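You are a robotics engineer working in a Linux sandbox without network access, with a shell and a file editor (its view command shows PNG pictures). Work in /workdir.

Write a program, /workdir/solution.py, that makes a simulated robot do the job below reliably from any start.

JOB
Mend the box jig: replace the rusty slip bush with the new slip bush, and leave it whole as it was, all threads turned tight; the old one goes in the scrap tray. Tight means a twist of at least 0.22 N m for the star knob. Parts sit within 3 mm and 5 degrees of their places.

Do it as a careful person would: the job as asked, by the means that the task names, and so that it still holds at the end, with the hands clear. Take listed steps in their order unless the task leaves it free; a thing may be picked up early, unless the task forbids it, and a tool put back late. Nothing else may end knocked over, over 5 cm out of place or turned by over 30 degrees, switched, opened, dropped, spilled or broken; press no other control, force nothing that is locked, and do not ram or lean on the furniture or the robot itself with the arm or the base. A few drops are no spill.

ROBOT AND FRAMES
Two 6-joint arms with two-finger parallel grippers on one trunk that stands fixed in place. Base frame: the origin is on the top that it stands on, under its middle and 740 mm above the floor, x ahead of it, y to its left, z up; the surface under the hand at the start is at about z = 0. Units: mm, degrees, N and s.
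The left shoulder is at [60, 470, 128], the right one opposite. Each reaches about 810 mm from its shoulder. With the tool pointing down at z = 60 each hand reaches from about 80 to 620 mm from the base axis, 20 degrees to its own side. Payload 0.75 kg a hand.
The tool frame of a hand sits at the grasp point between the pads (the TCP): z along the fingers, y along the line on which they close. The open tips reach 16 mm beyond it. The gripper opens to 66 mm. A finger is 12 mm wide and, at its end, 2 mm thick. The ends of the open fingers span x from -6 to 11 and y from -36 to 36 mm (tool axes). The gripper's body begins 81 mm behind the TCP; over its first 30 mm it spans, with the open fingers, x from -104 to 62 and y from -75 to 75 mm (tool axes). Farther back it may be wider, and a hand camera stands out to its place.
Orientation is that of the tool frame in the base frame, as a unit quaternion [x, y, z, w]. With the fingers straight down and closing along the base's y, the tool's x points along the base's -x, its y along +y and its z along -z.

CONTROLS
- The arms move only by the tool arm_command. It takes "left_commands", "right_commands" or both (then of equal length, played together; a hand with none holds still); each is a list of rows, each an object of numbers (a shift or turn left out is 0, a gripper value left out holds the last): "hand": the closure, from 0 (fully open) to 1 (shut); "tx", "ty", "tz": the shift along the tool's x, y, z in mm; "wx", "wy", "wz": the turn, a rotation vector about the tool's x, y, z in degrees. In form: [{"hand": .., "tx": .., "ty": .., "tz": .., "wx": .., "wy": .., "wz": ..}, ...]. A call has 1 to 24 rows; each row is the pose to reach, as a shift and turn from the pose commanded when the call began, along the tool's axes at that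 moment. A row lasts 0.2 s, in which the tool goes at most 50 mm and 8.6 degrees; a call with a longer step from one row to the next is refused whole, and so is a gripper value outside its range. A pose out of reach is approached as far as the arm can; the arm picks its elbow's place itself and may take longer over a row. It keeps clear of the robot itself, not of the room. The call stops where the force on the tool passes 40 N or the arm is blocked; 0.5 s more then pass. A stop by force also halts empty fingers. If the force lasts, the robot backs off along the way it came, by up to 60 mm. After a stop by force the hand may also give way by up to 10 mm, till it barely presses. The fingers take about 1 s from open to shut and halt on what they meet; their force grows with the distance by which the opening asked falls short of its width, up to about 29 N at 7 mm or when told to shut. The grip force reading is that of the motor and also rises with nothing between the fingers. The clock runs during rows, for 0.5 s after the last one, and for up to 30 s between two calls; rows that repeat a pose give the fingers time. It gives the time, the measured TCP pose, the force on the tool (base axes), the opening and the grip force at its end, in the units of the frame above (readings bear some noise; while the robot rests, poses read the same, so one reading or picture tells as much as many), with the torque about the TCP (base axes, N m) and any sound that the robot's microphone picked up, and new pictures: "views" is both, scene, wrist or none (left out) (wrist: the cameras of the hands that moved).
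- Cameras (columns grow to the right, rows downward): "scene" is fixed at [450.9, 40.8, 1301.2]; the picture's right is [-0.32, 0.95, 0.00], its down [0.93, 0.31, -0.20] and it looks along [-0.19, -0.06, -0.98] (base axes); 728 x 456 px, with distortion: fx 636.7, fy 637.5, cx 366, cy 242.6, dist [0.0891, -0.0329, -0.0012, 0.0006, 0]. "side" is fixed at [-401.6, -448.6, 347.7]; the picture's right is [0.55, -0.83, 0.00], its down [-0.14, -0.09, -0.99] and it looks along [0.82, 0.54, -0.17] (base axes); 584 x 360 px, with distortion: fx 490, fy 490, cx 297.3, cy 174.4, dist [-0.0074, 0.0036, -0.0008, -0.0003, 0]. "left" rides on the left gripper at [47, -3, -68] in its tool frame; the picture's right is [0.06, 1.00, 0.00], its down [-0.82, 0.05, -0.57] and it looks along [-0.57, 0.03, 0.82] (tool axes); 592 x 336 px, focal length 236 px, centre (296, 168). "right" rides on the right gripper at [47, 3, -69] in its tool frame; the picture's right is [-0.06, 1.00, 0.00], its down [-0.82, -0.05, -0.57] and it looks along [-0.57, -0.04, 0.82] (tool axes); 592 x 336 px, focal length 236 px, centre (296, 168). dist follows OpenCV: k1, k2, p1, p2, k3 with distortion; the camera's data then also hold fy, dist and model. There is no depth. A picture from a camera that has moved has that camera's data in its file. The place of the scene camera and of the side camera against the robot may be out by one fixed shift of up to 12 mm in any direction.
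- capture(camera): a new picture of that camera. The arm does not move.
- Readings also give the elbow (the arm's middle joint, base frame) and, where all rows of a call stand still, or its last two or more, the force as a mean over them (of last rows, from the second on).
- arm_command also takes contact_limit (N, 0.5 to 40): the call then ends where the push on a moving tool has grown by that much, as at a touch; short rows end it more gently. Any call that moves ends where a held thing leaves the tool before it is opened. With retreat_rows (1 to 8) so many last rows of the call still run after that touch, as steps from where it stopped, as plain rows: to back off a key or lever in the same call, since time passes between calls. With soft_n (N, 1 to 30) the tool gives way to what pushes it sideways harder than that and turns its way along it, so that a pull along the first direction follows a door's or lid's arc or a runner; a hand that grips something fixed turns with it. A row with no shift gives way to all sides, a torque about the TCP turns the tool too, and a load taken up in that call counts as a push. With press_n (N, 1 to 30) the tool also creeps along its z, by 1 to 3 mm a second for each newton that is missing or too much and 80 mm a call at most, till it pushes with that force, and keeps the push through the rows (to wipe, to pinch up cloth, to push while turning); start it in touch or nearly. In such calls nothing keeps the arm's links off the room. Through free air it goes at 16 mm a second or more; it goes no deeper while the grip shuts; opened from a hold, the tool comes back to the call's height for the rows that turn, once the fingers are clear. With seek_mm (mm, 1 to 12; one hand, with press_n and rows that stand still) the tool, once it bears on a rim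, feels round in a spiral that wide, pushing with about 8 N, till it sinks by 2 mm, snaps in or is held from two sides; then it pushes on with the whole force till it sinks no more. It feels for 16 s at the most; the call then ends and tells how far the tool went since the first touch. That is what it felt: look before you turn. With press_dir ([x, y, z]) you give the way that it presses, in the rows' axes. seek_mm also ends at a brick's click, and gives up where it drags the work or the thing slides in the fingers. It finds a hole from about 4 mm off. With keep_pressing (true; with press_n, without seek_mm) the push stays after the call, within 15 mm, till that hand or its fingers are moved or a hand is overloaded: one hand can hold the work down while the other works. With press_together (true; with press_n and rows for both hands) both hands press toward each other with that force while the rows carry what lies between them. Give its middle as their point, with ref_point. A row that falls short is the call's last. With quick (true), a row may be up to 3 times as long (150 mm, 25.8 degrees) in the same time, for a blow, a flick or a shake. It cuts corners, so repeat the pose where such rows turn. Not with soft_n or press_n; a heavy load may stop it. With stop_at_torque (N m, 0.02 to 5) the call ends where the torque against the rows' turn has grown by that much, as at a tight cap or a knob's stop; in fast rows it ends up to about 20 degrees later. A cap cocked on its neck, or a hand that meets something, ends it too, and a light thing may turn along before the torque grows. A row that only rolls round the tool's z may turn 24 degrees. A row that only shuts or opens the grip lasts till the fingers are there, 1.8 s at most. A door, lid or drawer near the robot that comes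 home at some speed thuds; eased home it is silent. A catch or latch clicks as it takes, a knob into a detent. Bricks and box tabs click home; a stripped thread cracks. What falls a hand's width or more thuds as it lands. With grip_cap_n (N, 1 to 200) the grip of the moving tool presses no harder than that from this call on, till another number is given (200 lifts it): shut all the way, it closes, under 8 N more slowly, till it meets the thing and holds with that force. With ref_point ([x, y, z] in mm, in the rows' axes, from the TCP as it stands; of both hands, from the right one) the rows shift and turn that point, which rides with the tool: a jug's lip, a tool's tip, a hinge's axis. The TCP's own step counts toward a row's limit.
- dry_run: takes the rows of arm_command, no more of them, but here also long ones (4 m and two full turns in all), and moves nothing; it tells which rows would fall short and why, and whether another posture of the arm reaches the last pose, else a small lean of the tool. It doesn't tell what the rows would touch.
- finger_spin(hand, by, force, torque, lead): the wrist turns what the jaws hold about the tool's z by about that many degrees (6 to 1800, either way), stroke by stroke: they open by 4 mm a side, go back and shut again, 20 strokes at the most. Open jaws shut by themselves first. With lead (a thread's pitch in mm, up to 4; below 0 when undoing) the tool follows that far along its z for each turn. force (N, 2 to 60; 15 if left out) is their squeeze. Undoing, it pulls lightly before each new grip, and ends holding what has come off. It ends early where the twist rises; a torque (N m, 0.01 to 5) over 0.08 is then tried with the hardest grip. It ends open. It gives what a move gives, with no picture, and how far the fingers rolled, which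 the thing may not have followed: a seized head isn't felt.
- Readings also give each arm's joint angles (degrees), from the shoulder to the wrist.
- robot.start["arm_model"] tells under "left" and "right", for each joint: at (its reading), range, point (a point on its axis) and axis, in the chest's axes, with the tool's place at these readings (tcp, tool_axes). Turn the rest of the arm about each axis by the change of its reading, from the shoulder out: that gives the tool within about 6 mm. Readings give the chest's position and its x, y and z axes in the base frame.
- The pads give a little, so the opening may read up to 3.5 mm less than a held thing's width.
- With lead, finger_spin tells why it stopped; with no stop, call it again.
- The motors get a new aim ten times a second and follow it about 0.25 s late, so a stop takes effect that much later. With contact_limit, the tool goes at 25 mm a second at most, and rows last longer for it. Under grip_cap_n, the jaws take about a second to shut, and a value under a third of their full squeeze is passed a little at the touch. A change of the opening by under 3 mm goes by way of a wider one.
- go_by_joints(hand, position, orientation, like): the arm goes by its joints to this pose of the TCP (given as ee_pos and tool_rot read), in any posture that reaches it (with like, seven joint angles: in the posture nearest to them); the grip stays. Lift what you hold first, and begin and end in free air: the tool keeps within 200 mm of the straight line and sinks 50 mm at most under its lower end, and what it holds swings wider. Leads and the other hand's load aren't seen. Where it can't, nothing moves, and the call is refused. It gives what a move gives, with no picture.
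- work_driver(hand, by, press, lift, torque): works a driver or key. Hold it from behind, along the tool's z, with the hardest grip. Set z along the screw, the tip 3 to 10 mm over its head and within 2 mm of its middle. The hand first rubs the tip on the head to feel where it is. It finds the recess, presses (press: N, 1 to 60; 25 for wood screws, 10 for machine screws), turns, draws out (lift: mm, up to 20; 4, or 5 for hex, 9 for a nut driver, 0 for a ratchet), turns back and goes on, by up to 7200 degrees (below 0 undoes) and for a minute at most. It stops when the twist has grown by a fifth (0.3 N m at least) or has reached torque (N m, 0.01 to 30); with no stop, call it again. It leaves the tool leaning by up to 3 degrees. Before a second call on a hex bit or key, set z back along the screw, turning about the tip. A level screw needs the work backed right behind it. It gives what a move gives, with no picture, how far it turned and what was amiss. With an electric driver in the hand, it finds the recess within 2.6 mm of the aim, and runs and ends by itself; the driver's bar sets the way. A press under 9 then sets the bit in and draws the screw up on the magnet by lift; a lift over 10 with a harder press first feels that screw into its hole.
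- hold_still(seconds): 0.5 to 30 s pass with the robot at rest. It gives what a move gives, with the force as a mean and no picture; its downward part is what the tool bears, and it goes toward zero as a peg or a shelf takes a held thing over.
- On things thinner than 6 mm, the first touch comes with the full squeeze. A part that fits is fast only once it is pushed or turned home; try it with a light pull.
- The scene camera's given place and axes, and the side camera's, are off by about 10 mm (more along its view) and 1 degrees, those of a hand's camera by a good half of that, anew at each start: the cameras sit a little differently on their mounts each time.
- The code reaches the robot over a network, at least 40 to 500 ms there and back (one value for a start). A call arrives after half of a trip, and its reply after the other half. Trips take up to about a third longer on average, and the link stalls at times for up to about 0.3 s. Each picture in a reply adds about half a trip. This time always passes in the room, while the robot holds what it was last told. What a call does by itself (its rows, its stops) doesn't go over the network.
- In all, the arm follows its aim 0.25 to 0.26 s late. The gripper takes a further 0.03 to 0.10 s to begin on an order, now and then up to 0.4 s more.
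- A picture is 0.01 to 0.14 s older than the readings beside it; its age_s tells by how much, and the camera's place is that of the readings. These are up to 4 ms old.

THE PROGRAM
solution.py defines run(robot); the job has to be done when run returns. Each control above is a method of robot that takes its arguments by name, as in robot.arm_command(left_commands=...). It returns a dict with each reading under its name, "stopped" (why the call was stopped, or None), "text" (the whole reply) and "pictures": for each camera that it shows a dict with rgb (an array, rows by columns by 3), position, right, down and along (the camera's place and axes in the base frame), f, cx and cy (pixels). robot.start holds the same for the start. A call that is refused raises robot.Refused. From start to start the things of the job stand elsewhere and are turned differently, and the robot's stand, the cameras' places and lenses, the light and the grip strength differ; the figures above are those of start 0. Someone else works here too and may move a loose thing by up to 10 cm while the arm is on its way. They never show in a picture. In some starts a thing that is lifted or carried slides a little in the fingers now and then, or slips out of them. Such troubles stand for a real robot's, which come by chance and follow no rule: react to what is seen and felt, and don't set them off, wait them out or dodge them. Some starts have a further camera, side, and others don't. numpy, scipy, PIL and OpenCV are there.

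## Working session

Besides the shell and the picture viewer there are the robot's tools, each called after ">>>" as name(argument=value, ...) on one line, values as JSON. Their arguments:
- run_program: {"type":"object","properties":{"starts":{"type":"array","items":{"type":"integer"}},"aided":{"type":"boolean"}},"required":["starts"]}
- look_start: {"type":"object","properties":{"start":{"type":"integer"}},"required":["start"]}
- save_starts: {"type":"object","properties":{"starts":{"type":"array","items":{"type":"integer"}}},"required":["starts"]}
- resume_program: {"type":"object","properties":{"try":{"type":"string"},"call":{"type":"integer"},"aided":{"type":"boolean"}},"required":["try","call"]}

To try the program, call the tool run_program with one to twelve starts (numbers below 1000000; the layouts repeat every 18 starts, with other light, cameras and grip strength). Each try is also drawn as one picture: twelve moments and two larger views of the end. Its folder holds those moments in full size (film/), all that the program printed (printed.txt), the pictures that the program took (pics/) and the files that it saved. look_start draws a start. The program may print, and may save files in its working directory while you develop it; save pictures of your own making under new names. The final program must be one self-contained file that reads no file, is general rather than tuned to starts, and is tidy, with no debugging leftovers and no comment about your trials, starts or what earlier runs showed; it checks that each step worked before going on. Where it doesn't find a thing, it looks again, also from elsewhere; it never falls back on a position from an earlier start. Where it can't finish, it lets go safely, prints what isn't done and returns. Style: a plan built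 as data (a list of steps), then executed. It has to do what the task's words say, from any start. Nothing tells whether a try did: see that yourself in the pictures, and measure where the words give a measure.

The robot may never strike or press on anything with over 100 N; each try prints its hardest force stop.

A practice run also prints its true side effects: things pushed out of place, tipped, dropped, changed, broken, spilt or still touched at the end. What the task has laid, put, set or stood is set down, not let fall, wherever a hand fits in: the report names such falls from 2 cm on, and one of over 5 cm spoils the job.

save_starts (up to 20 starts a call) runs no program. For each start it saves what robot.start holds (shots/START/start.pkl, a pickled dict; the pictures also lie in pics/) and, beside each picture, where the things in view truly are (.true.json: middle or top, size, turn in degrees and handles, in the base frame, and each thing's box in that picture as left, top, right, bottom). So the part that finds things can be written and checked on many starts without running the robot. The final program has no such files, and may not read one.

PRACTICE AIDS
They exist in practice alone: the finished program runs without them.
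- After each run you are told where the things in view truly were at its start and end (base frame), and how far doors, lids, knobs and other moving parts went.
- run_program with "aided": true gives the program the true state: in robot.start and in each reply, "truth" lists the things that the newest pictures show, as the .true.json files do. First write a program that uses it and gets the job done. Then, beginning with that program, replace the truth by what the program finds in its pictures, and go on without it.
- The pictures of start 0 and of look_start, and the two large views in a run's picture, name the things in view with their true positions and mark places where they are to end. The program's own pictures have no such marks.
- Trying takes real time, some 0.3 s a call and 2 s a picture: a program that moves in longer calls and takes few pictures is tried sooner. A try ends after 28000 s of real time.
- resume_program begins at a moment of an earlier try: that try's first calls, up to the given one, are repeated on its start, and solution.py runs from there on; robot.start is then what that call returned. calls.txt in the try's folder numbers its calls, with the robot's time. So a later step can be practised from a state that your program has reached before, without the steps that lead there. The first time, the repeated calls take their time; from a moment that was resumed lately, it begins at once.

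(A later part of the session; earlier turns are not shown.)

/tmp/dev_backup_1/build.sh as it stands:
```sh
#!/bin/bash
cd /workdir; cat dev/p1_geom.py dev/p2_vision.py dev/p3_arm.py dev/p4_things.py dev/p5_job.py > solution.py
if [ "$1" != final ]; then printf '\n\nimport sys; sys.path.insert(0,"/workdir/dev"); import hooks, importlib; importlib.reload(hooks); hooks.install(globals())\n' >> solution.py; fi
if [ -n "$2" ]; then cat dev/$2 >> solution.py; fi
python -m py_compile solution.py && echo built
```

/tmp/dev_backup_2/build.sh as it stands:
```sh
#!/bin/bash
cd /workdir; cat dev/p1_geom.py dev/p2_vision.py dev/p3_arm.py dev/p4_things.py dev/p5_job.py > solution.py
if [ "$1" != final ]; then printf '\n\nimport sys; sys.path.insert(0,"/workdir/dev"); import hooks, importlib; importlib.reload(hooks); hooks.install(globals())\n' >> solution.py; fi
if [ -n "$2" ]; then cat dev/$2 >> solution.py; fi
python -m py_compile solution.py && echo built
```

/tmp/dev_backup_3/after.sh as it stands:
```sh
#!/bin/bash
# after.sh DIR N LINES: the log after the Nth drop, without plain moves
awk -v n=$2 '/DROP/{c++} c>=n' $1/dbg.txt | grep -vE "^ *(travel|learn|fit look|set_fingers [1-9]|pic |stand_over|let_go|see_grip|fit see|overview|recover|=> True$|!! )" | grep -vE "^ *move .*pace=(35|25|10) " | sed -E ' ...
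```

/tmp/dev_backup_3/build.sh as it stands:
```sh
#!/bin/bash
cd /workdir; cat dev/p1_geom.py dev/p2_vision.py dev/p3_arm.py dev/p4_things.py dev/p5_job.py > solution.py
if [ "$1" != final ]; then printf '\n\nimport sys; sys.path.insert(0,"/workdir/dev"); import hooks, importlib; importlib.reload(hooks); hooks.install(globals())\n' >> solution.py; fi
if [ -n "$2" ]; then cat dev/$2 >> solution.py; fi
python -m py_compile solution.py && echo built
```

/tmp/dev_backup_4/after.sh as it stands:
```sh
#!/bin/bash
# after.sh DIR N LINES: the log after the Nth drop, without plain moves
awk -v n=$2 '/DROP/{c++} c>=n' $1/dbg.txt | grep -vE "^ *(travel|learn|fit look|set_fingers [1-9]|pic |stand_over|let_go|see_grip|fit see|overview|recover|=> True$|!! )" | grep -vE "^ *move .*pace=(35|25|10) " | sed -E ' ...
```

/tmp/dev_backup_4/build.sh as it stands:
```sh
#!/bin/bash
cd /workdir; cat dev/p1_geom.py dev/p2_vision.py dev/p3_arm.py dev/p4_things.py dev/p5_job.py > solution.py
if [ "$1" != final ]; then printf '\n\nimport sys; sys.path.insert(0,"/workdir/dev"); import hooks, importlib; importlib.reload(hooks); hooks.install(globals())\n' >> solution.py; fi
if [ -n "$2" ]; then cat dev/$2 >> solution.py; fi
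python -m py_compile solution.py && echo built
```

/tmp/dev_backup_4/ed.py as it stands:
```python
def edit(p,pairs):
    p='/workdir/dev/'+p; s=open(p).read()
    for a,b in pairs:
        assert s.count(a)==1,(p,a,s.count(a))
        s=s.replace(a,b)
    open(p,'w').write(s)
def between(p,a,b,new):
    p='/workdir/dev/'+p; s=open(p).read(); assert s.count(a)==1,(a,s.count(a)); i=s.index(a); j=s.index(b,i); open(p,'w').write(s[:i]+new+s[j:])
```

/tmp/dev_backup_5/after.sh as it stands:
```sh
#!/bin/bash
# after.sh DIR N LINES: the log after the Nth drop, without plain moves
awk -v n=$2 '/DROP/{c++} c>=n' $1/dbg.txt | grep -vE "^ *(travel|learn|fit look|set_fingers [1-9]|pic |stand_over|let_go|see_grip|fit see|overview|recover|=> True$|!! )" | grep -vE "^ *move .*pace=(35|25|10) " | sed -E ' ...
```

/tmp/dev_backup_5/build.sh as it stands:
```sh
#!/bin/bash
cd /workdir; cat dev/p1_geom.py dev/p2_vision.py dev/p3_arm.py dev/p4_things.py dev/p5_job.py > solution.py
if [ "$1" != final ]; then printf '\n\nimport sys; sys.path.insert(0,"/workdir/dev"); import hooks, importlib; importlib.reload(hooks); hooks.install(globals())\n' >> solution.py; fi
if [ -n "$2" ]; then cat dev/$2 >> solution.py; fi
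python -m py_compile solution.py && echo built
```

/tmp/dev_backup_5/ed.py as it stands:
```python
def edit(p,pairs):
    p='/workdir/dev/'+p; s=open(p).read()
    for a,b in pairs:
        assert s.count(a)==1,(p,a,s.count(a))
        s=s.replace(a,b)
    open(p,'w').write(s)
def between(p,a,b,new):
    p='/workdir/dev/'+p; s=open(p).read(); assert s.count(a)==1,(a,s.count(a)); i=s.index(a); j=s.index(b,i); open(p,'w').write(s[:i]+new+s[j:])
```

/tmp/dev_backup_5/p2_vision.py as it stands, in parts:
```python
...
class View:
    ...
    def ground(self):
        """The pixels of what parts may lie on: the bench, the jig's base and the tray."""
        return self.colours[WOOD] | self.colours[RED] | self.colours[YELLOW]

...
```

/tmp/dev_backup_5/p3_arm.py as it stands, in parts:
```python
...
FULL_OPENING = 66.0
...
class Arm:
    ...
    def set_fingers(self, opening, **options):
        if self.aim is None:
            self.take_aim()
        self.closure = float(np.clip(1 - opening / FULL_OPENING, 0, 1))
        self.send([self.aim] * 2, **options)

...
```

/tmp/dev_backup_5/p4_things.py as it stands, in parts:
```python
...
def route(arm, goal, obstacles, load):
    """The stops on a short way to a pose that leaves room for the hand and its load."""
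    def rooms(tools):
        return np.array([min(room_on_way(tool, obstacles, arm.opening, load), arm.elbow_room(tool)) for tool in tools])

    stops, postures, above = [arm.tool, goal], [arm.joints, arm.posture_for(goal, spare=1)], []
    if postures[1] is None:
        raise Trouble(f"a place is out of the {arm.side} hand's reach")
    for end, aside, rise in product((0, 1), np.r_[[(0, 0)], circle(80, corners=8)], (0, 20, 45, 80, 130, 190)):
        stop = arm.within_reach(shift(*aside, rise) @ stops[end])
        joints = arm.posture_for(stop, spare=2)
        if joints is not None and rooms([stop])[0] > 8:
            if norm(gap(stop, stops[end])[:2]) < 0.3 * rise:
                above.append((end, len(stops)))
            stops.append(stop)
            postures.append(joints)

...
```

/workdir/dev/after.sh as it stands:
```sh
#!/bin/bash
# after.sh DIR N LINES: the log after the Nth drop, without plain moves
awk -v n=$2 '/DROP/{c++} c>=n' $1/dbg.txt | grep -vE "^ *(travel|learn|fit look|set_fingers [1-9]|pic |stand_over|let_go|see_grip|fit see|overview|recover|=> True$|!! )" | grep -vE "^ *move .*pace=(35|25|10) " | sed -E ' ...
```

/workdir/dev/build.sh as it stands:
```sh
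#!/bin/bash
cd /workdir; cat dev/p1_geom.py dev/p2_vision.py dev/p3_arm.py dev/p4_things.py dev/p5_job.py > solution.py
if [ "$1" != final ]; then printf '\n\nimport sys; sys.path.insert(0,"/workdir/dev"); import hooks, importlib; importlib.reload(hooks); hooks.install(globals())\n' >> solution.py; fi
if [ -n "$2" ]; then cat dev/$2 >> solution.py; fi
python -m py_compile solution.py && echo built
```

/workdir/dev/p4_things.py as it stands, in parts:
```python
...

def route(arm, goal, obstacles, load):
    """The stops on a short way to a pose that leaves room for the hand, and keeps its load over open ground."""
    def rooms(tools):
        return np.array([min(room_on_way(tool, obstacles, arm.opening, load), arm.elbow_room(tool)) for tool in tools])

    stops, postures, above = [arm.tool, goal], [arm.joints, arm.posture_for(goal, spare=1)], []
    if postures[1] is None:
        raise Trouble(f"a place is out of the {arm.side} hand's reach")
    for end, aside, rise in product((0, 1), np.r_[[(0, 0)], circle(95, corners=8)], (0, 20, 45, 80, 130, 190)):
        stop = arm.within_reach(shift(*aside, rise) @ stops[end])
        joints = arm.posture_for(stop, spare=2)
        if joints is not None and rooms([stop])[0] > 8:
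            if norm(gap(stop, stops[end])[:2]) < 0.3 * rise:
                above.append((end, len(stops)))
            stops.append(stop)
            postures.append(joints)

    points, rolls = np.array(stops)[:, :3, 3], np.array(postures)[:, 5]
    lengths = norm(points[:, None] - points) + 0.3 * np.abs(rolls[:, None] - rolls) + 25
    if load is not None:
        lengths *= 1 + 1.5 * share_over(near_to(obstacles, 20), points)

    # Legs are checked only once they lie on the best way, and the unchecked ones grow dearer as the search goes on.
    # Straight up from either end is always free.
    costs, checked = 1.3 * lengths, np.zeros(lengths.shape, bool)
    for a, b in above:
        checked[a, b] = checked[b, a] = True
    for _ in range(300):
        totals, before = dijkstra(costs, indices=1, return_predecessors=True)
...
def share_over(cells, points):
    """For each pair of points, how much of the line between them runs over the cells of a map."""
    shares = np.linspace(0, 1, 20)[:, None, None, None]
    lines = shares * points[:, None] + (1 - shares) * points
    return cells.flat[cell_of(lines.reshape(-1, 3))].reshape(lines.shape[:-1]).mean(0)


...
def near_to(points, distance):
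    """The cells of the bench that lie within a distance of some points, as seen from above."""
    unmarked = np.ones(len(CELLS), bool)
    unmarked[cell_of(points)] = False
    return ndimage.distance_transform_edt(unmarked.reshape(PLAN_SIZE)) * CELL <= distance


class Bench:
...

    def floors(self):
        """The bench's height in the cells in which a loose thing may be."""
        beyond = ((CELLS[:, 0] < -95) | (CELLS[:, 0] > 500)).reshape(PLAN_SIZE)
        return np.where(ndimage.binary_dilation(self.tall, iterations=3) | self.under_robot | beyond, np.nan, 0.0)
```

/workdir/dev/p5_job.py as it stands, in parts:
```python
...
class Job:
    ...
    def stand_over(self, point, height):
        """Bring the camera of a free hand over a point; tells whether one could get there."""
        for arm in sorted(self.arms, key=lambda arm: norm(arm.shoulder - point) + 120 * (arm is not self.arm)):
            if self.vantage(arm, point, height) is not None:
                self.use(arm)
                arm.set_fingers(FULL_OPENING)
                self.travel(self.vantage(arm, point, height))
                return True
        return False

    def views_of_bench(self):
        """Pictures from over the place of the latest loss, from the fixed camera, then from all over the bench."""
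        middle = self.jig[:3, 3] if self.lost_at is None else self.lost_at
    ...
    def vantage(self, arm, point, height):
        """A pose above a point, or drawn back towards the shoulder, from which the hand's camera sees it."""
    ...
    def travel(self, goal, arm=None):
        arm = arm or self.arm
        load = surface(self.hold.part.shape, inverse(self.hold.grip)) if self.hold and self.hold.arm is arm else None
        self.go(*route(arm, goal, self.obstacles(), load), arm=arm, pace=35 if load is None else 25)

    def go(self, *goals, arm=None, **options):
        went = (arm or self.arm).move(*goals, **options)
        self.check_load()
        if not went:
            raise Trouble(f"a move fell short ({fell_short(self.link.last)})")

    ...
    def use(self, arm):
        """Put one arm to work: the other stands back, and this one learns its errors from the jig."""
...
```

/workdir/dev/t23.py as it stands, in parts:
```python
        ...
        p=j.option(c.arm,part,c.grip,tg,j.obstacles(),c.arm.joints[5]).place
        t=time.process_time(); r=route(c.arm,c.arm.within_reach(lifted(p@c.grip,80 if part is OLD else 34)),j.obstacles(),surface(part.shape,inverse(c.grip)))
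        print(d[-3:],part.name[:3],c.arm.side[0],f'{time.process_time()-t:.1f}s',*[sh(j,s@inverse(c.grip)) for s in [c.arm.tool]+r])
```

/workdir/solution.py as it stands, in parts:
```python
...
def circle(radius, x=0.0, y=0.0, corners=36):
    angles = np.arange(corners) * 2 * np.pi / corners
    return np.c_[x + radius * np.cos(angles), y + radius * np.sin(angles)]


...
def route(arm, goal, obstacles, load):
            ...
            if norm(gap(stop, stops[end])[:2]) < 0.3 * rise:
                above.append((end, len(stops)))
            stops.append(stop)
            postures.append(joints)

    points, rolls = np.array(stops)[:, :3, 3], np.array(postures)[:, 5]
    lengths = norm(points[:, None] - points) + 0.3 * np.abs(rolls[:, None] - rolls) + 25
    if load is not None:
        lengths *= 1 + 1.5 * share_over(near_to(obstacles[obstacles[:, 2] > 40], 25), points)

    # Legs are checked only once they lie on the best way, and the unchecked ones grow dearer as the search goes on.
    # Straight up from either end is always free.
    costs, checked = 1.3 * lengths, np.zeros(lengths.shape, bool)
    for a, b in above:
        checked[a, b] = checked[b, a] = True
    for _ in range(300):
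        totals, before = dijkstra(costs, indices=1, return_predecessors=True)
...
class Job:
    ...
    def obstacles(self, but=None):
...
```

```bash
cd /workdir/dev; python - <<'E'
from ed import *
edit('p4_things.py',[("1 + 1.5 * share_over(near_to(obstacles, 20), points)","1 + 2.5 * share_over(near_to(obstacles, 18), points)")])
E
python t23.py
```

```text
210 rus r 1.1s [  0 -32  76] [ 95 -30  96] [ 95 -30  76] [ 63 261  84] [-27 267  84]
210 new r 0.4s [89 13 33] [ 95 -30  78] [  0 -32  78]
211 rus l 0.7s [  0 -32  76] [-95 -33  96] [-126  266   84] [-31 268  84]
211 new r 0.5s [ 93 -68  33] [ 95 -31  78] [  0 -32  78]
212 rus l 0.9s [  0 -32  76] [-95 -31  76] [-96 203  84] [-29 269  84]
212 new r 0.5s [ 83 -85  33] [ 80 -52  78] [  0 -32  78]
213 rus l 0.6s [  0 -32  76] [ 95 -33  76] [ 65 270  84] [-30 271  84]
213 new r 0.5s [  72 -142   33] [ 95 -33  78] [  0 -32  78]
214 rus l 2.8s [  0 -32  76] [ 94 -28  76] [ 66 274  84] [-29 272  84]
214 new r 1.0s [  41 -160   34] [107 -92  54] [ 95 -31  78] [  0 -32  78]
215 rus r 1.3s [  0 -32  76] [-95 -32 121] [-100  281  104] [-30 241  84]
215 new r 0.4s [79 15 33] [ 95 -32  78] [  0 -32  78]
216 rus r 3.2s [  0 -32  76] [  0 -32 121] [ -1  63 121] [-29 239  84]
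216 new r 0.5s [-74  40  41] [-169   39   61] [  0 -32  78]
217 rus l 0.6s [  0 -32  76] [ 95 -31  76] [ 63 269  84] [-31 269  84]
217 new r 0.4s [ -73 -291   32] [-140 -224   52] [-95 -33  78] [  0 -32  78]
218 rus r 2.3s [  0 -32  76] [-95 -31 121] [-95 -31  76] [-28 263  84]
218 new r 1.6s [ -12 -290   33] [  83 -291   53] [  67 -100   98] [  0 -32  98] [  0 -32  78]
219 rus r 1.5s [  0 -32  76] [ 95 -33 121] [ 63 238  84] [-32 239  84]
220 rus l 0.7s [  0 -32  76] [-95 -32  96] [-124  271   84] [-29 271  84]
220 new r 0.6s [-109 -206   33] [-176 -139   78] [  0 -32  78]
221 rus l 1.0s [  0 -32  76] [ -1 -29 121] [  0  63 121] [-28 270  84]
221 new r 0.7s [  13 -145   33] [  80 -212   53] [ 80 -78  78] [ 95 -32  78] [  0 -32  78]
```

```bash
cd /workdir/dev; python - <<'E'
from ed import *
edit('p4_things.py',[("1 + 2.5 * share_over(near_to(obstacles, 18), points)","1 + 1.5 * share_over(near_to(obstacles[obstacles[:, 2] > 40], 25), points)"),
("circle(95, corners=8)","circle(80, corners=8)")])
E
diff /tmp/dev_backup_5/p4_things.py p4_things.py | grep -c .; cd ..; dev/build.sh dev xdrop.py; awk 'length>120' solution.py | head
```

```text
41
built
import sys; sys.path.insert(0,"/workdir/dev"); import hooks, importlib; importlib.reload(hooks); hooks.install(globals())
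        _D['todo'] = None if key in _D['n'] or _D['rng'].random() > (0.4 if key[0] < 5 else 0.85) else _D['rng'].uniform(15, 260)
```

>>> run_program(starts=[223,235,238,239,240,241], aided=true)

```text
start 223: the program ran to its end; ended at 460 s after 233 calls; force stops 0; side effects: slip bush old on the floor; slip bush old was dropped, not set down; picture: runs/032_start223/film.png
truly, at the start (base frame, mm): slip bush middle [222.0, 2.0, 62.0], turned -90.0 degrees; slip bush middle [222.0, -38.0, 62.0], turned -90.0 degrees; new slip bush middle [153.0, -177.0, 18.0], turned -126.0 degrees; slip bush middle [222.0, -142.0, 62.0], turned -90.0 degrees; keeper bar middle [222.0, -70.0, 85.0], turned -90.0 degrees; star knob middle [222.0, -70.0, 102.0], turned -90.0 degrees; rusty slip bush middle [222.0, -102.0, 62.0], turned -90.0 degrees; scrap tray top [192.0, 200.0, 4.0], turned -90.0 degrees; leaflet middle [440.0, -29.0, 133.0], turned -106.0 degrees; scrap tray middle [192.0, 200.0, 18.0], turned -90.0 degrees
truly, at the end (base frame, mm): slip bush middle [222.0, 2.0, 62.0], turned -90.0 degrees; slip bush middle [222.0, -38.0, 62.0], turned -90.0 degrees; new slip bush middle [153.0, -177.0, 18.0], turned -126.0 degrees; slip bush middle [222.0, -142.0, 62.0], turned -90.0 degrees; keeper bar middle [298.0, -344.0, 5.0], turned -89.0 degrees; star knob middle [107.0, -124.0, 12.0], turned 0.0 degrees; rusty slip bush middle [-264.0, 769.0, -728.0], turned 168.0 degrees; scrap tray top [192.0, 200.0, 4.0], turned -90.0 degrees; dust cap middle [328.0, 585.0, 9.0], turned 0.0 degrees; dust cap middle [266.0, 585.0, 9.0], turned 0.0 degrees; dust cap middle [204.0, 585.0, 9.0], turned 0.0 degrees; cream clamp block middle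 [323.0, 694.0, 8.0], turned -90.0 degrees; brown clamp block middle [323.0, 748.0, 12.0], turned -90.0 degrees; cream clamp block middle [157.0, 694.0, 8.0], turned -90.0 degrees; brown clamp block middle [157.0, 748.0, 12.0], turned -90.0 degrees; black clamp block middle [323.0, 802.0, 9.0], turned -90.0 degrees
Trying to put the rusty bush in the scrap tray: the rusty slip bush has slipped out of the fingers.
Trying to put the rusty bush in the scrap tray: the rusty slip bush is nowhere to be seen.
Not done: put the rusty bush in the scrap tray; fit the new bush; put the keeper bar back; start the star knob on its thread.

start 235: the program ran to its end; ended at 607 s after 306 calls; force stops 0; side effects: jig knob is still touched; picture: runs/032_start235/film.png
truly, at the start (base frame, mm): slip bush middle [222.0, 102.0, 62.0], turned -90.0 degrees; slip bush middle [222.0, 62.0, 62.0], turned -90.0 degrees; new slip bush middle [148.0, -261.0, 18.0], turned 105.0 degrees; slip bush middle [222.0, -42.0, 62.0], turned -90.0 degrees; keeper bar middle [222.0, 30.0, 85.0], turned -90.0 degrees; star knob middle [222.0, 30.0, 102.0], turned -90.0 degrees; rusty slip bush middle [222.0, -2.0, 62.0], turned -90.0 degrees; scrap tray top [192.0, 300.0, 4.0], turned -90.0 degrees; leaflet middle [450.0, -80.0, 133.0], turned -98.0 degrees; scrap tray middle [192.0, 300.0, 18.0], turned -90.0 degrees
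truly, at the end (base frame, mm): slip bush middle [222.0, 102.0, 62.0], turned -90.0 degrees; slip bush middle [222.0, 62.0, 62.0], turned -90.0 degrees; new slip bush middle [222.0, -2.0, 62.0], turned 113.0 degrees; slip bush middle [222.0, -42.0, 62.0], turned -90.0 degrees; keeper bar middle [222.0, 29.0, 85.0], turned -90.0 degrees; star knob middle [222.0, 30.0, 109.0], turned 149.0 degrees; rusty slip bush middle [193.0, 297.0, 22.0], turned -55.0 degrees; scrap tray top [193.0, 299.0, 4.0], turned -90.0 degrees; leaflet middle [450.0, -80.0, 133.0], turned -98.0 degrees; scrap tray middle [193.0, 299.0, 18.0], turned -90.0 degrees
Trying to set the keeper bar aside: the keeper bar has slipped out of the fingers.
Trying to put the rusty bush in the scrap tray: the rusty slip bush has slipped out of the fingers.
Trying to put the keeper bar back: the keeper bar has slipped out of the fingers.
Trying to put the keeper bar back: the keeper bar has slipped out of the fingers.
The jig is mended.

start 238: the program ran to its end; ended at 629 s after 340 calls; force stops 0; side effects: jig knob is still touched; picture: runs/032_start238/film.png
truly, at the start (base frame, mm): slip bush middle [322.0, 52.0, 62.0], turned -90.0 degrees; slip bush middle [322.0, 12.0, 62.0], turned -90.0 degrees; new slip bush middle [212.0, -228.0, 18.0], turned 19.0 degrees; slip bush middle [322.0, -92.0, 62.0], turned -90.0 degrees; keeper bar middle [322.0, -20.0, 85.0], turned -90.0 degrees; star knob middle [322.0, -20.0, 102.0], turned -90.0 degrees; rusty slip bush middle [322.0, -52.0, 62.0], turned -90.0 degrees; scrap tray top [292.0, 250.0, 4.0], turned -90.0 degrees; scrap tray middle [292.0, 250.0, 18.0], turned -90.0 degrees; leaflet middle [535.0, 26.0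, 133.0], turned -75.0 degrees
truly, at the end (base frame, mm): slip bush middle [322.0, 52.0, 62.0], turned -90.0 degrees; slip bush middle [322.0, 12.0, 62.0], turned -90.0 degrees; new slip bush middle [322.0, -52.0, 62.0], turned 88.0 degrees; slip bush middle [322.0, -92.0, 62.0], turned -90.0 degrees; keeper bar middle [321.0, -21.0, 85.0], turned -90.0 degrees; star knob middle [322.0, -20.0, 108.0], turned 62.0 degrees; rusty slip bush middle [294.0, 247.0, 22.0], turned -52.0 degrees; scrap tray top [292.0, 250.0, 4.0], turned -90.0 degrees; leaflet middle [535.0, 26.0, 133.0], turned -75.0 degrees; scrap tray middle [292.0, 250.0, 18.0], turned -90.0 degrees
Trying to set the keeper bar aside: the keeper bar has slipped out of the fingers.
Trying to put the rusty bush in the scrap tray: the rusty slip bush has slipped out of the fingers.
Trying to fit the new bush: the new slip bush has slipped out of the fingers.
Trying to put the keeper bar back: the keeper bar has slipped out of the fingers.
Trying to start the star knob on its thread: the star knob has slipped out of the fingers.
The jig is mended.

start 239: the program crashed; ended at 24 s after 10 calls; force stops 0; side effects: none; picture: runs/032_start239/film.png
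truly, at the start (base frame, mm): slip bush middle [272.0, 2.0, 62.0], turned -90.0 degrees; slip bush middle [272.0, -38.0, 62.0], turned -90.0 degrees; new slip bush middle [285.0, -215.0, 18.0], turned 98.0 degrees; slip bush middle [272.0, -142.0, 62.0], turned -90.0 degrees; keeper bar middle [272.0, -70.0, 85.0], turned -90.0 degrees; star knob middle [272.0, -70.0, 102.0], turned -90.0 degrees; rusty slip bush middle [272.0, -102.0, 62.0], turned -90.0 degrees; scrap tray top [242.0, 200.0, 4.0], turned -90.0 degrees; scrap tray middle [242.0, 200.0, 18.0], turned -90.0 degrees; leaflet middle [526.0, -80.0, 133.0], turned -91.0 degrees
truly, at the end (base frame, mm): slip bush middle [272.0, 2.0, 62.0], turned -90.0 degrees; slip bush middle [272.0, -38.0, 62.0], turned -90.0 degrees; new slip bush middle [285.0, -215.0, 18.0], turned 98.0 degrees; slip bush middle [272.0, -142.0, 62.0], turned -90.0 degrees; keeper bar middle [272.0, -70.0, 85.0], turned -90.0 degrees; star knob middle [272.0, -70.0, 102.0], turned -90.0 degrees; rusty slip bush middle [272.0, -102.0, 62.0], turned -90.0 degrees; scrap tray top [242.0, 200.0, 4.0], turned -90.0 degrees; dust cap middle [316.0, 585.0, 9.0], turned 0.0 degrees; dust cap middle [378.0, 585.0, 9.0], turned 0.0 degrees; dust cap middle [192.0, 585.0, 9.0], turned 0.0 degrees; leaflet middle [526.0, -80.0, 133.0], turned -91.0 degrees; cream clamp block middle [373.0, 694.0, 8.0], turned -90.0 degrees; scrap tray middle [242.0, 200.0, 18.0], turned -90.0 degrees; cream clamp block middle [207.0, 694.0, 8.0], turned -90.0 degrees; brown clamp block middle [373.0, 748.0, 12.0], turned -90.0 degrees
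ent call last):
  File "<frozen runpy>", line 203, in _run_module_as_main
  File "<frozen runpy>", line 88, in _run_code
  File "/workdir/dev/hooks.py", line 141, in run2
    try: run(robot)
         ~~~^^^^^^^
  File "/workdir/dev/hooks.py", line 136, in run
    run0(robot)
    ~~~~^^^^^^^
  File "solution.py", line 1976, in run
    if not job.attempt(step):
           ~~~~~~~~~~~^^^^^^
  File "solution.py", line 1934, in attempt
    step.skill(self, *step.arguments)
    ~~~~~~~~~~^^^^^^^^^^^^^^^^^^^^^^^
  File "/workdir/dev/hooks.py", line 128, in w
    def w(j,*a): dump(j,str(i)); S['step']=i; return f(j,*a)
                                                     ~^^^^^^
  File "/workdir/dev/hooks.py", line 32, in w
    try: r=f(self,*a,**k)
           ~^^^^^^^^^^^^^
  File "solution.py", line 1430, in find
    if self.confirm(thing, place, benefit):
       ~~~~~~~~~~~~^^^^^^^^^^^^^^^^^^^^^^^
  File "solution.py", line 1437, in confirm
    if self.stand_over(place[:3, 3], 90 + thing.half_size[1]) and self.sight(thing, benefit):
       ~~~~~~~~~~~~~~~^^^^^^^^^^^^^^^^^^^^^^^^^^^^^^^^^^^^^^^
  File "/workdir/dev/hooks.py", line 32, in w
    try: r=f(self,*a,**k)
           ~^^^^^^^^^^^^^
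  File "solution.py", line 1394, in stand_over
    self.travel(self.vantage(arm, point, height))
    ~~~~~~~~~~~^^^^^^^^^^^^^^^^^^^^^^^^^^^^^^^^^^
  File "/workdir/dev/hooks.py", line 32, in w
    try: r=f(self,*a,**k)
           ~^^^^^^^^^^^^^
  File "solution.py", line 1507, in travel
    self.go(*route(arm, goal, self.obstacles(), load), arm=arm, pace=35 if load is None else 25)
             ~~~~~^^^^^^^^^^^^^^^^^^^^^^^^^^^^^^^^^^^
  File "/workdir/dev/hooks.py", line 73, in route
    t=time.process_time(); r=ro(*a); t=time.process_time()-t
                             ~~^^^^
  File "solution.py", line 1097, in route
    stops, postures, above = [arm.tool, goal], [arm.joints, arm.posture_for(goal, spare=1)], []
                                                            ~~~~~~~~~~~~~~~^^^^^^^^^^^^^^^
  File "solution.py", line 539, in posture_for
    away = self.to_wrist(goal)
  File "solution.py", line 527, in to_wrist
    return carry(goal, (0, 0, -200)) - self.shoulder - self.error[6:]
           ~~~~~^^^^^^^^^^^^^^^^^^^^
  File "solution.py", line 65, in carry
    if frame.ndim == 2:
       ^^^^^^^^^^
AttributeError: 'NoneType' object has no attribute 'ndim'

start 240: the program ran to its end; ended at 722 s after 419 calls; force stops 0; side effects: jig knob is still touched; picture: runs/032_start240/film.png
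truly, at the start (base frame, mm): slip bush middle [322.0, 102.0, 62.0], turned -90.0 degrees; slip bush middle [322.0, 62.0, 62.0], turned -90.0 degrees; new slip bush middle [278.0, -141.0, 18.0], turned -56.0 degrees; slip bush middle [322.0, -42.0, 62.0], turned -90.0 degrees; keeper bar middle [322.0, 30.0, 85.0], turned -90.0 degrees; star knob middle [322.0, 30.0, 102.0], turned -90.0 degrees; rusty slip bush middle [322.0, -2.0, 62.0], turned -90.0 degrees; scrap tray top [292.0, 300.0, 4.0], turned -90.0 degrees; scrap tray middle [292.0, 300.0, 18.0], turned -90.0 degrees; leaflet middle [569.0, 12.0, 133.0], turned -92.0 degrees
truly, at the end (base frame, mm): slip bush middle [322.0, 102.0, 62.0], turned -90.0 degrees; slip bush middle [322.0, 62.0, 62.0], turned -90.0 degrees; new slip bush middle [322.0, -2.0, 62.0], turned 141.0 degrees; slip bush middle [322.0, -42.0, 62.0], turned -90.0 degrees; keeper bar middle [322.0, 30.0, 85.0], turned -90.0 degrees; star knob middle [322.0, 30.0, 109.0], turned 12.0 degrees; rusty slip bush middle [289.0, 295.0, 16.0], turned 180.0 degrees; scrap tray top [293.0, 300.0, 4.0], turned -90.0 degrees; leaflet middle [569.0, 12.0, 133.0], turned -92.0 degrees; scrap tray middle [293.0, 300.0, 18.0], turned -90.0 degrees
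Trying to set the star knob aside: the star knob has slipped out of the fingers.
Trying to set the keeper bar aside: the keeper bar has slipped out of the fingers.
Trying to set the keeper bar aside: something is in the way of the keeper bar.
Trying to put the rusty bush in the scrap tray: the rusty slip bush has slipped out of the fingers.
Trying to fit the new bush: the new slip bush has slipped out of the fingers.
Trying to fit the new bush: the new slip bush has slipped out of the fingers.
Trying to start the star knob on its thread: the star knob has slipped out of the fingers.
The jig is mended.

start 241: the program ran to its end; ended at 1136 s after 450 calls; force stops 0; side effects: none; picture: runs/032_start241/film.png
truly, at the start (base frame, mm): slip bush middle [222.0, 2.0, 62.0], turned -90.0 degrees; slip bush middle [222.0, -38.0, 62.0], turned -90.0 degrees; new slip bush middle [153.0, -177.0, 18.0], turned -126.0 degrees; slip bush middle [222.0, -142.0, 62.0], turned -90.0 degrees; keeper bar middle [222.0, -70.0, 85.0], turned -90.0 degrees; star knob middle [222.0, -70.0, 102.0], turned -90.0 degrees; rusty slip bush middle [222.0, -102.0, 62.0], turned -90.0 degrees; scrap tray top [192.0, 200.0, 4.0], turned -90.0 degrees; leaflet middle [440.0, -29.0, 133.0], turned -106.0 degrees; scrap tray middle [192.0, 200.0, 18.0], turned -90.0 degrees
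truly, at the end (base frame, mm): 
Trying to set the keeper bar aside: the keeper bar has slipped out of the fingers.
Trying to fit the new bush: the new slip bush has slipped out of the fingers.
Trying to fit the new bush: the new slip bush is nowhere to be seen.
Not done: fit the new bush; put the keeper bar back; start the star knob on its thread.
```

```bash
cd /workdir; cut -c1-220 runs/032_start239/dbg.txt | head -40; dev/after.sh runs/032_start241 2 30 200; dev/after.sh runs/032_start223 1 6 200
```

```text
STATE 0 after call 0 real 0 cpu 0 clock 0.0
survey  
  overview  
    travel v[ 320.  -500.   288.1   10.     0. ] right 
      move v[ 320.  -500.   288.1   10.     0. ] pace=35 => #2 r v[ 322.3 -500.2  289.7    9.9    0.4] op 66.0 F[-3.5, -0.1, -2.3] Tz -0.04
    travel v[320.  500.  288.1 -10.    0. ] left 
      move v[320.  500.  288.1 -10.    0. ] pace=35 => #4 l v[319.5 499.1 290.2 -10.2   0.3] op 66.0 F[-3.0, -0.3, -1.8] Tz 0.0
  search jig ((0.77,[254.1 -73.6  16.8   0.5   0.7]),(0.15,[ 255.9 -229.5   -5.3   -3.3    0.7]))
  search scrap tray ((0.80,[-30.1 269.2  -3.4   0.1   0.2]))
STATE 1 after call 5 real 14 cpu 3 clock 8.7
find new slip bush 
  overview  
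  search new slip bush ((0.33,v[-302.3  102.9   36.   -13.7    0. ]),(0.30,[-347.3 -648.5   12.1  180.    90.1]))
  stand_over [-49.07  26.81  35.96] 102 
    pic 0 #7
    find_mount   => True
    travel v[-20.    0.  230.   -0.5   0. ] 
      move v[-20.    0.  230.   -0.5   0. ] pace=35 => #8 r v[-20.5   0.3 230.2  -0.4   0.4] op 66.0 F[-2.2, -6.0, -2.6] Tz -0.04
    pic 1 #9
    learn [-20.74  -3.67   5.19   2.81   2.8    1.72] (0.83, 565) sd [0. 0. 0. 0. 0. 0.]
    learn [ 0.09  0.16 -0.46 -0.01  0.02  0.  ] (0.83, 565) sd [0. 0. 0. 0. 0. 0.]
    set_fingers 66.00  => #10 r v[-41.2  -2.7 236.    1.4   3.9] op 66.0 F[-2.3, -3.8, -2.8] Tz 0.01
    travel None 
    !! travel AttributeError("'NoneType' object has no attribute 'ndim'")
  !! stand_over AttributeError("'NoneType' object has no attribute 'ndim'")
!! find AttributeError("'NoneType' object has no attribute 'ndim'")
Traceback (most recent call last):
  File "/workdir/dev/hooks.py", line 141, in run2
    try: run(robot)
         ~~~^^^^^^^
  File "/workdir/dev/hooks.py", line 136, in run
    run0(robot)
    ~~~~^^^^^^^
  File "solution.py", line 1976, in run
    if not job.attempt(step):
           ~~~~~~~~~~~^^^^^^
  File "solution.py", line 1934, in attempt
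    step.skill(self, *step.arguments)
    ~~~~~~~~~~^^^^^^^^^^^^^^^^^^^^^^^
  File "/workdir/dev/hooks.py", line 128, in w
DROP (7, 'new slip bush') at [-91.8 -296.1 88.3 -176.2 73.3]
LANDED ([-217.0, -270.0, 12.0], 59.0, 90) opening 0.0
PRINT Trying to fit the new bush: the new slip bush has slipped out of the fingers.
STATE 7 after call 276 real 958 cpu 216 clock 680.0
fit new slip bush 
find new slip bush 
fell_back new slip bush 
search new slip bush ((0.87,[-104.4 -302.7 12. 174.9 90. ]),(0.34,[-44.7 -206. 33.6 -151.7 89.9]))
sight new slip bush 0 
track new slip bush (0.11,[-41.4 -203.8 32.8 -154.1 89.9])
search new slip bush ((0.24,[-56.8 -184. 12.3 90.4 90. ]),(0.23,[94.8 -121.4 12.2 67.7 90.1]))
=> False [-44.7 -206. 33.6 -151.7 89.9] TRUE ([-217.0, -270.0, 12.0], 59.0, 90)
search new slip bush ((0.87,[-103.3 -303.8 12. 177.4 90. ]),(0.45,[-36.6 -210.9 12.1 150.2 90. ]))
sight new slip bush 0 
track new slip bush (0.11,[154.5 -129.5 11.3 -107.4 89.9])
search new slip bush ((0.24,[25.5 -189.6 12.4 -179.4 89.9]),(0.12,[236.2 -210. 12.1 73.4 90. ]))
=> False [156.5 -135.9 11.7 -107.3 89.9] TRUE ([-217.0, -270.0, 12.0], 59.0, 90)
sight new slip bush 0 
track new slip bush (0.24,[119. -150.3 11.6 -31.2 90.1])
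search new slip bush ((0.25,[117.1 -149.7 12.1 -16.9 90. ]),(0.09,[142. -130.4 12.4 73. 90.1]))
=> False [120.3 -151.5 12.1 -41.6 90. ] TRUE ([-217.0, -270.0, 12.0], 59.0, 90)
search new slip bush ((0.20,[49.9 -580.8 11.9 -2.8 90. ]),(0.17,[49.7 -581. 12. -28.4 90. ]))
search new slip bush ((0.75,[-104. -307.9 12. 172.4 90. ]),(0.41,[-40.4 -235.7 34. -12.3 90.1]))
sight new slip bush 0 
track new slip bush (0.17,[-33.2 -239.7 34.1 -9.3 90.1])
search new slip bush ((0.16,v[213. -183.4 35.8 -0.7 0. ]),(0.16,[96.4 -151.6 11.7 172.2 90. ]))
=> False [-40.4 -235.7 34. -12.3 90.1] TRUE ([-217.0, -270.0, 12.0], 59.0, 90)
sight new slip bush 0 
track new slip bush (0.08,v[94.7 -148.4 36.3 0.9 0.1])
search new slip bush ((0.26,[13.1 -184.1 12.1 91.2 90.1]),(0.20,[-31.9 -184.1 11.8 94.7 90.1]))
DROP (6, 'rusty slip bush') at [-70.6 23. 114.9 -76.8 2. ]
SLIDE? rusty slip bush [-5.68 -0.43 18.41] -> [-87.39 -242.75 104.19] tilt 1 -> 90
TEXT heard: thud
SLIDE? rusty slip bush [-87.39 -242.75 104.19] -> [139.17 -129.3 1141.5 ] tilt 90 -> 174
TEXT heard: thud
LANDED ([-393.0, 824.0, -728.0], 103.0, 76) opening 0.0
```

```bash
cd /workdir/dev; python - <<'E'
from ed import *
edit('p4_things.py',[("""def route(arm, goal, obstacles, load):
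    \"\"\"The stops on a short way to a pose that leaves room for the hand, and keeps its load over open ground.\"\"\"""",
"""def route(arm, goal, obstacles, load, cramped):
    \"\"\"The stops on a short way to a pose that leaves room for the hand, and keeps its load over open ground.\"\"\""""),
("1 + 1.5 * share_over(near_to(obstacles[obstacles[:, 2] > 40], 25), points)","1 + 3 * share_over(near_to(obstacles, 18) | cramped, points)"),
("circle(80, corners=8)","circle(95, corners=8)"),
("""    def floors(self):
        \"\"\"The bench's height""","""    def cramped(self):
        \"\"\"The cells in which a hand has little room, for the tall things beside them.\"\"\"
        return ndimage.binary_dilation(self.tall, iterations=25)

    def floors(self):
        \"\"\"The bench's height""")])
edit('p5_job.py',[("""        self.go(*route(arm, goal, self.obstacles(), load), arm=arm, pace=35 if load is None else 25)
""","""        stops = route(arm, goal, self.obstacles(), load, self.bench.cramped())
        self.go(*stops, arm=arm, pace=35 if load is None else 25)
"""),
("""            if self.vantage(arm, point, height) is not None:
                self.use(arm)
                arm.set_fingers(FULL_OPENING)
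                self.travel(self.vantage(arm, point, height))
                return True
        return False
""","""            if self.vantage(arm, point, height) is not None:
                self.use(arm)
                stance = self.vantage(arm, point, height)       # anew, now that the arm knows its errors
                if stance is not None:
                    arm.set_fingers(FULL_OPENING)
                    self.travel(stance)
                    return True
        return False
""")])
E
sed -i 's/surface(part.shape,inverse(c.grip)))$/surface(part.shape,inverse(c.grip)),j.bench.cramped())/' t23.py; python t23.py; grep -n "posture_for\|vantage(\|\.place\b" p5_job.py | cut -c1-170
```

```text
210 rus r 1.1s [  0 -32  76] [  0 -32 121] [ -2  63 121] [-27 267  84]
210 new r 0.5s [89 13 33] [89 13 78] [  0 -32  78]
211 rus l 0.5s [  0 -32  76] [-95 -33  96] [-126  266   84] [-31 268  84]
211 new r 0.5s [ 93 -68  33] [ 93 -68  78] [  0 -32  78]
212 rus l 0.7s [  0 -32  76] [-95 -31  76] [-96 203  84] [-29 269  84]
212 new r 0.4s [ 83 -85  33] [ 80 -52  78] [  0 -32  78]
213 rus l 2.3s [  0 -32  76] [  0 -32 121] [-30 271  84]
213 new r 0.7s [  72 -142   33] [ 72 -47  78] [  0 -32  78]
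214 rus l 2.9s [  0 -32  76] [-68  34  76] [-124  271   84] [-29 272  84]
214 new r 0.9s [  41 -160   34] [  41 -160  164] [  0 -32  78]
215 rus r 1.0s [  0 -32  76] [-95 -32 121] [-100  281  104] [-30 241  84]
215 new r 0.6s [79 15 33] [79 15 78] [  0 -32  78]
216 rus r 2.5s [  0 -32  76] [-95 -33 121] [-96 171  84] [-29 239  84]
216 new r 0.4s [-74  40  41] [-169   39   61] [  0 -32  78]
217 rus l 1.2s [  0 -32  76] [-95 -33  76] [-31 269  84]
217 new r 0.4s [ -73 -291   32] [-140 -224   52] [-95 -33  78] [  0 -32  78]
218 rus r 2.1s [  0 -32  76] [-95 -31 121] [-95 -31  76] [-28 263  84]
218 new r 1.5s [ -12 -290   33] [  83 -291   53] [  56 -223  163] [  0 -32  78]
219 rus r 1.0s [  0 -32  76] [  0 -32 121] [-67  36  96] [-32 239  84]
220 rus l 0.5s [  0 -32  76] [-95 -32  96] [-124  271   84] [-29 271  84]
220 new r 0.5s [-109 -206   33] [-176 -139   78] [  0 -32  78]
221 rus l 0.9s [  0 -32  76] [76 -1 96] [81 -9 76] [ 67 270  84] [-28 270  84]
221 new r 0.7s [  13 -145   33] [  80 -212   53] [ 80 -78 113] [  0 -32  78]
164:        if askew(still.place):
165:            still = still._replace(place=afloat(view, thing, still, self.floors(thing)).place)
167:            near = [found for found in self.sightings(view, thing) if norm(gap(found.place, last)[:3]) < 150]
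180:            if self.vantage(arm, point, height) is not None:
182:                stance = self.vantage(arm, point, height)       # anew, now that the arm knows its errors
276:                joints = arm.posture_for(tool)
277:                if joints is not None and arm.posture_for(raised_tool) is not None:
284:    def vantage(self, arm, point, height):
291:                if arm.posture_for(tool) is not None and min(room_for_hand(tool, obstacles, 0, 66)) > 25:
330:            stance = self.vantage(arm, carry(self.jig, offset) * (1, 1, 0), offset[2])
352:                    best = max(best, Choice(here.merit + there.merit - cost, arm, grip, here.place), key=by_merit)
416:            if all(arm.posture_for(stop) is not None for stop in (way @ tool, lifted(tool, 40))):
423:        self.travel(lifted(best.place, 30))
426:        self.go(lifted(best.place, -6), lifted(way @ best.place, -6), pace=3, free=False)
452:            self.failed.append(choice.place @ choice.grip)
453:            if self.pick(part, choice.grip, choice.place, trusted):
463:        place = self.option(arm, part, grip, targets, self.obstacles(), arm.joints[5] if roll is None else roll).place
533:            rolls = [self.arm.posture_for(frame) for frame in frames]
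580:        jig = found[0].place
```

```bash
cd /workdir; dev/build.sh dev; rm -rf /tmp/dev_backup_6; cp -r dev /tmp/dev_backup_6
```

```text
built
```

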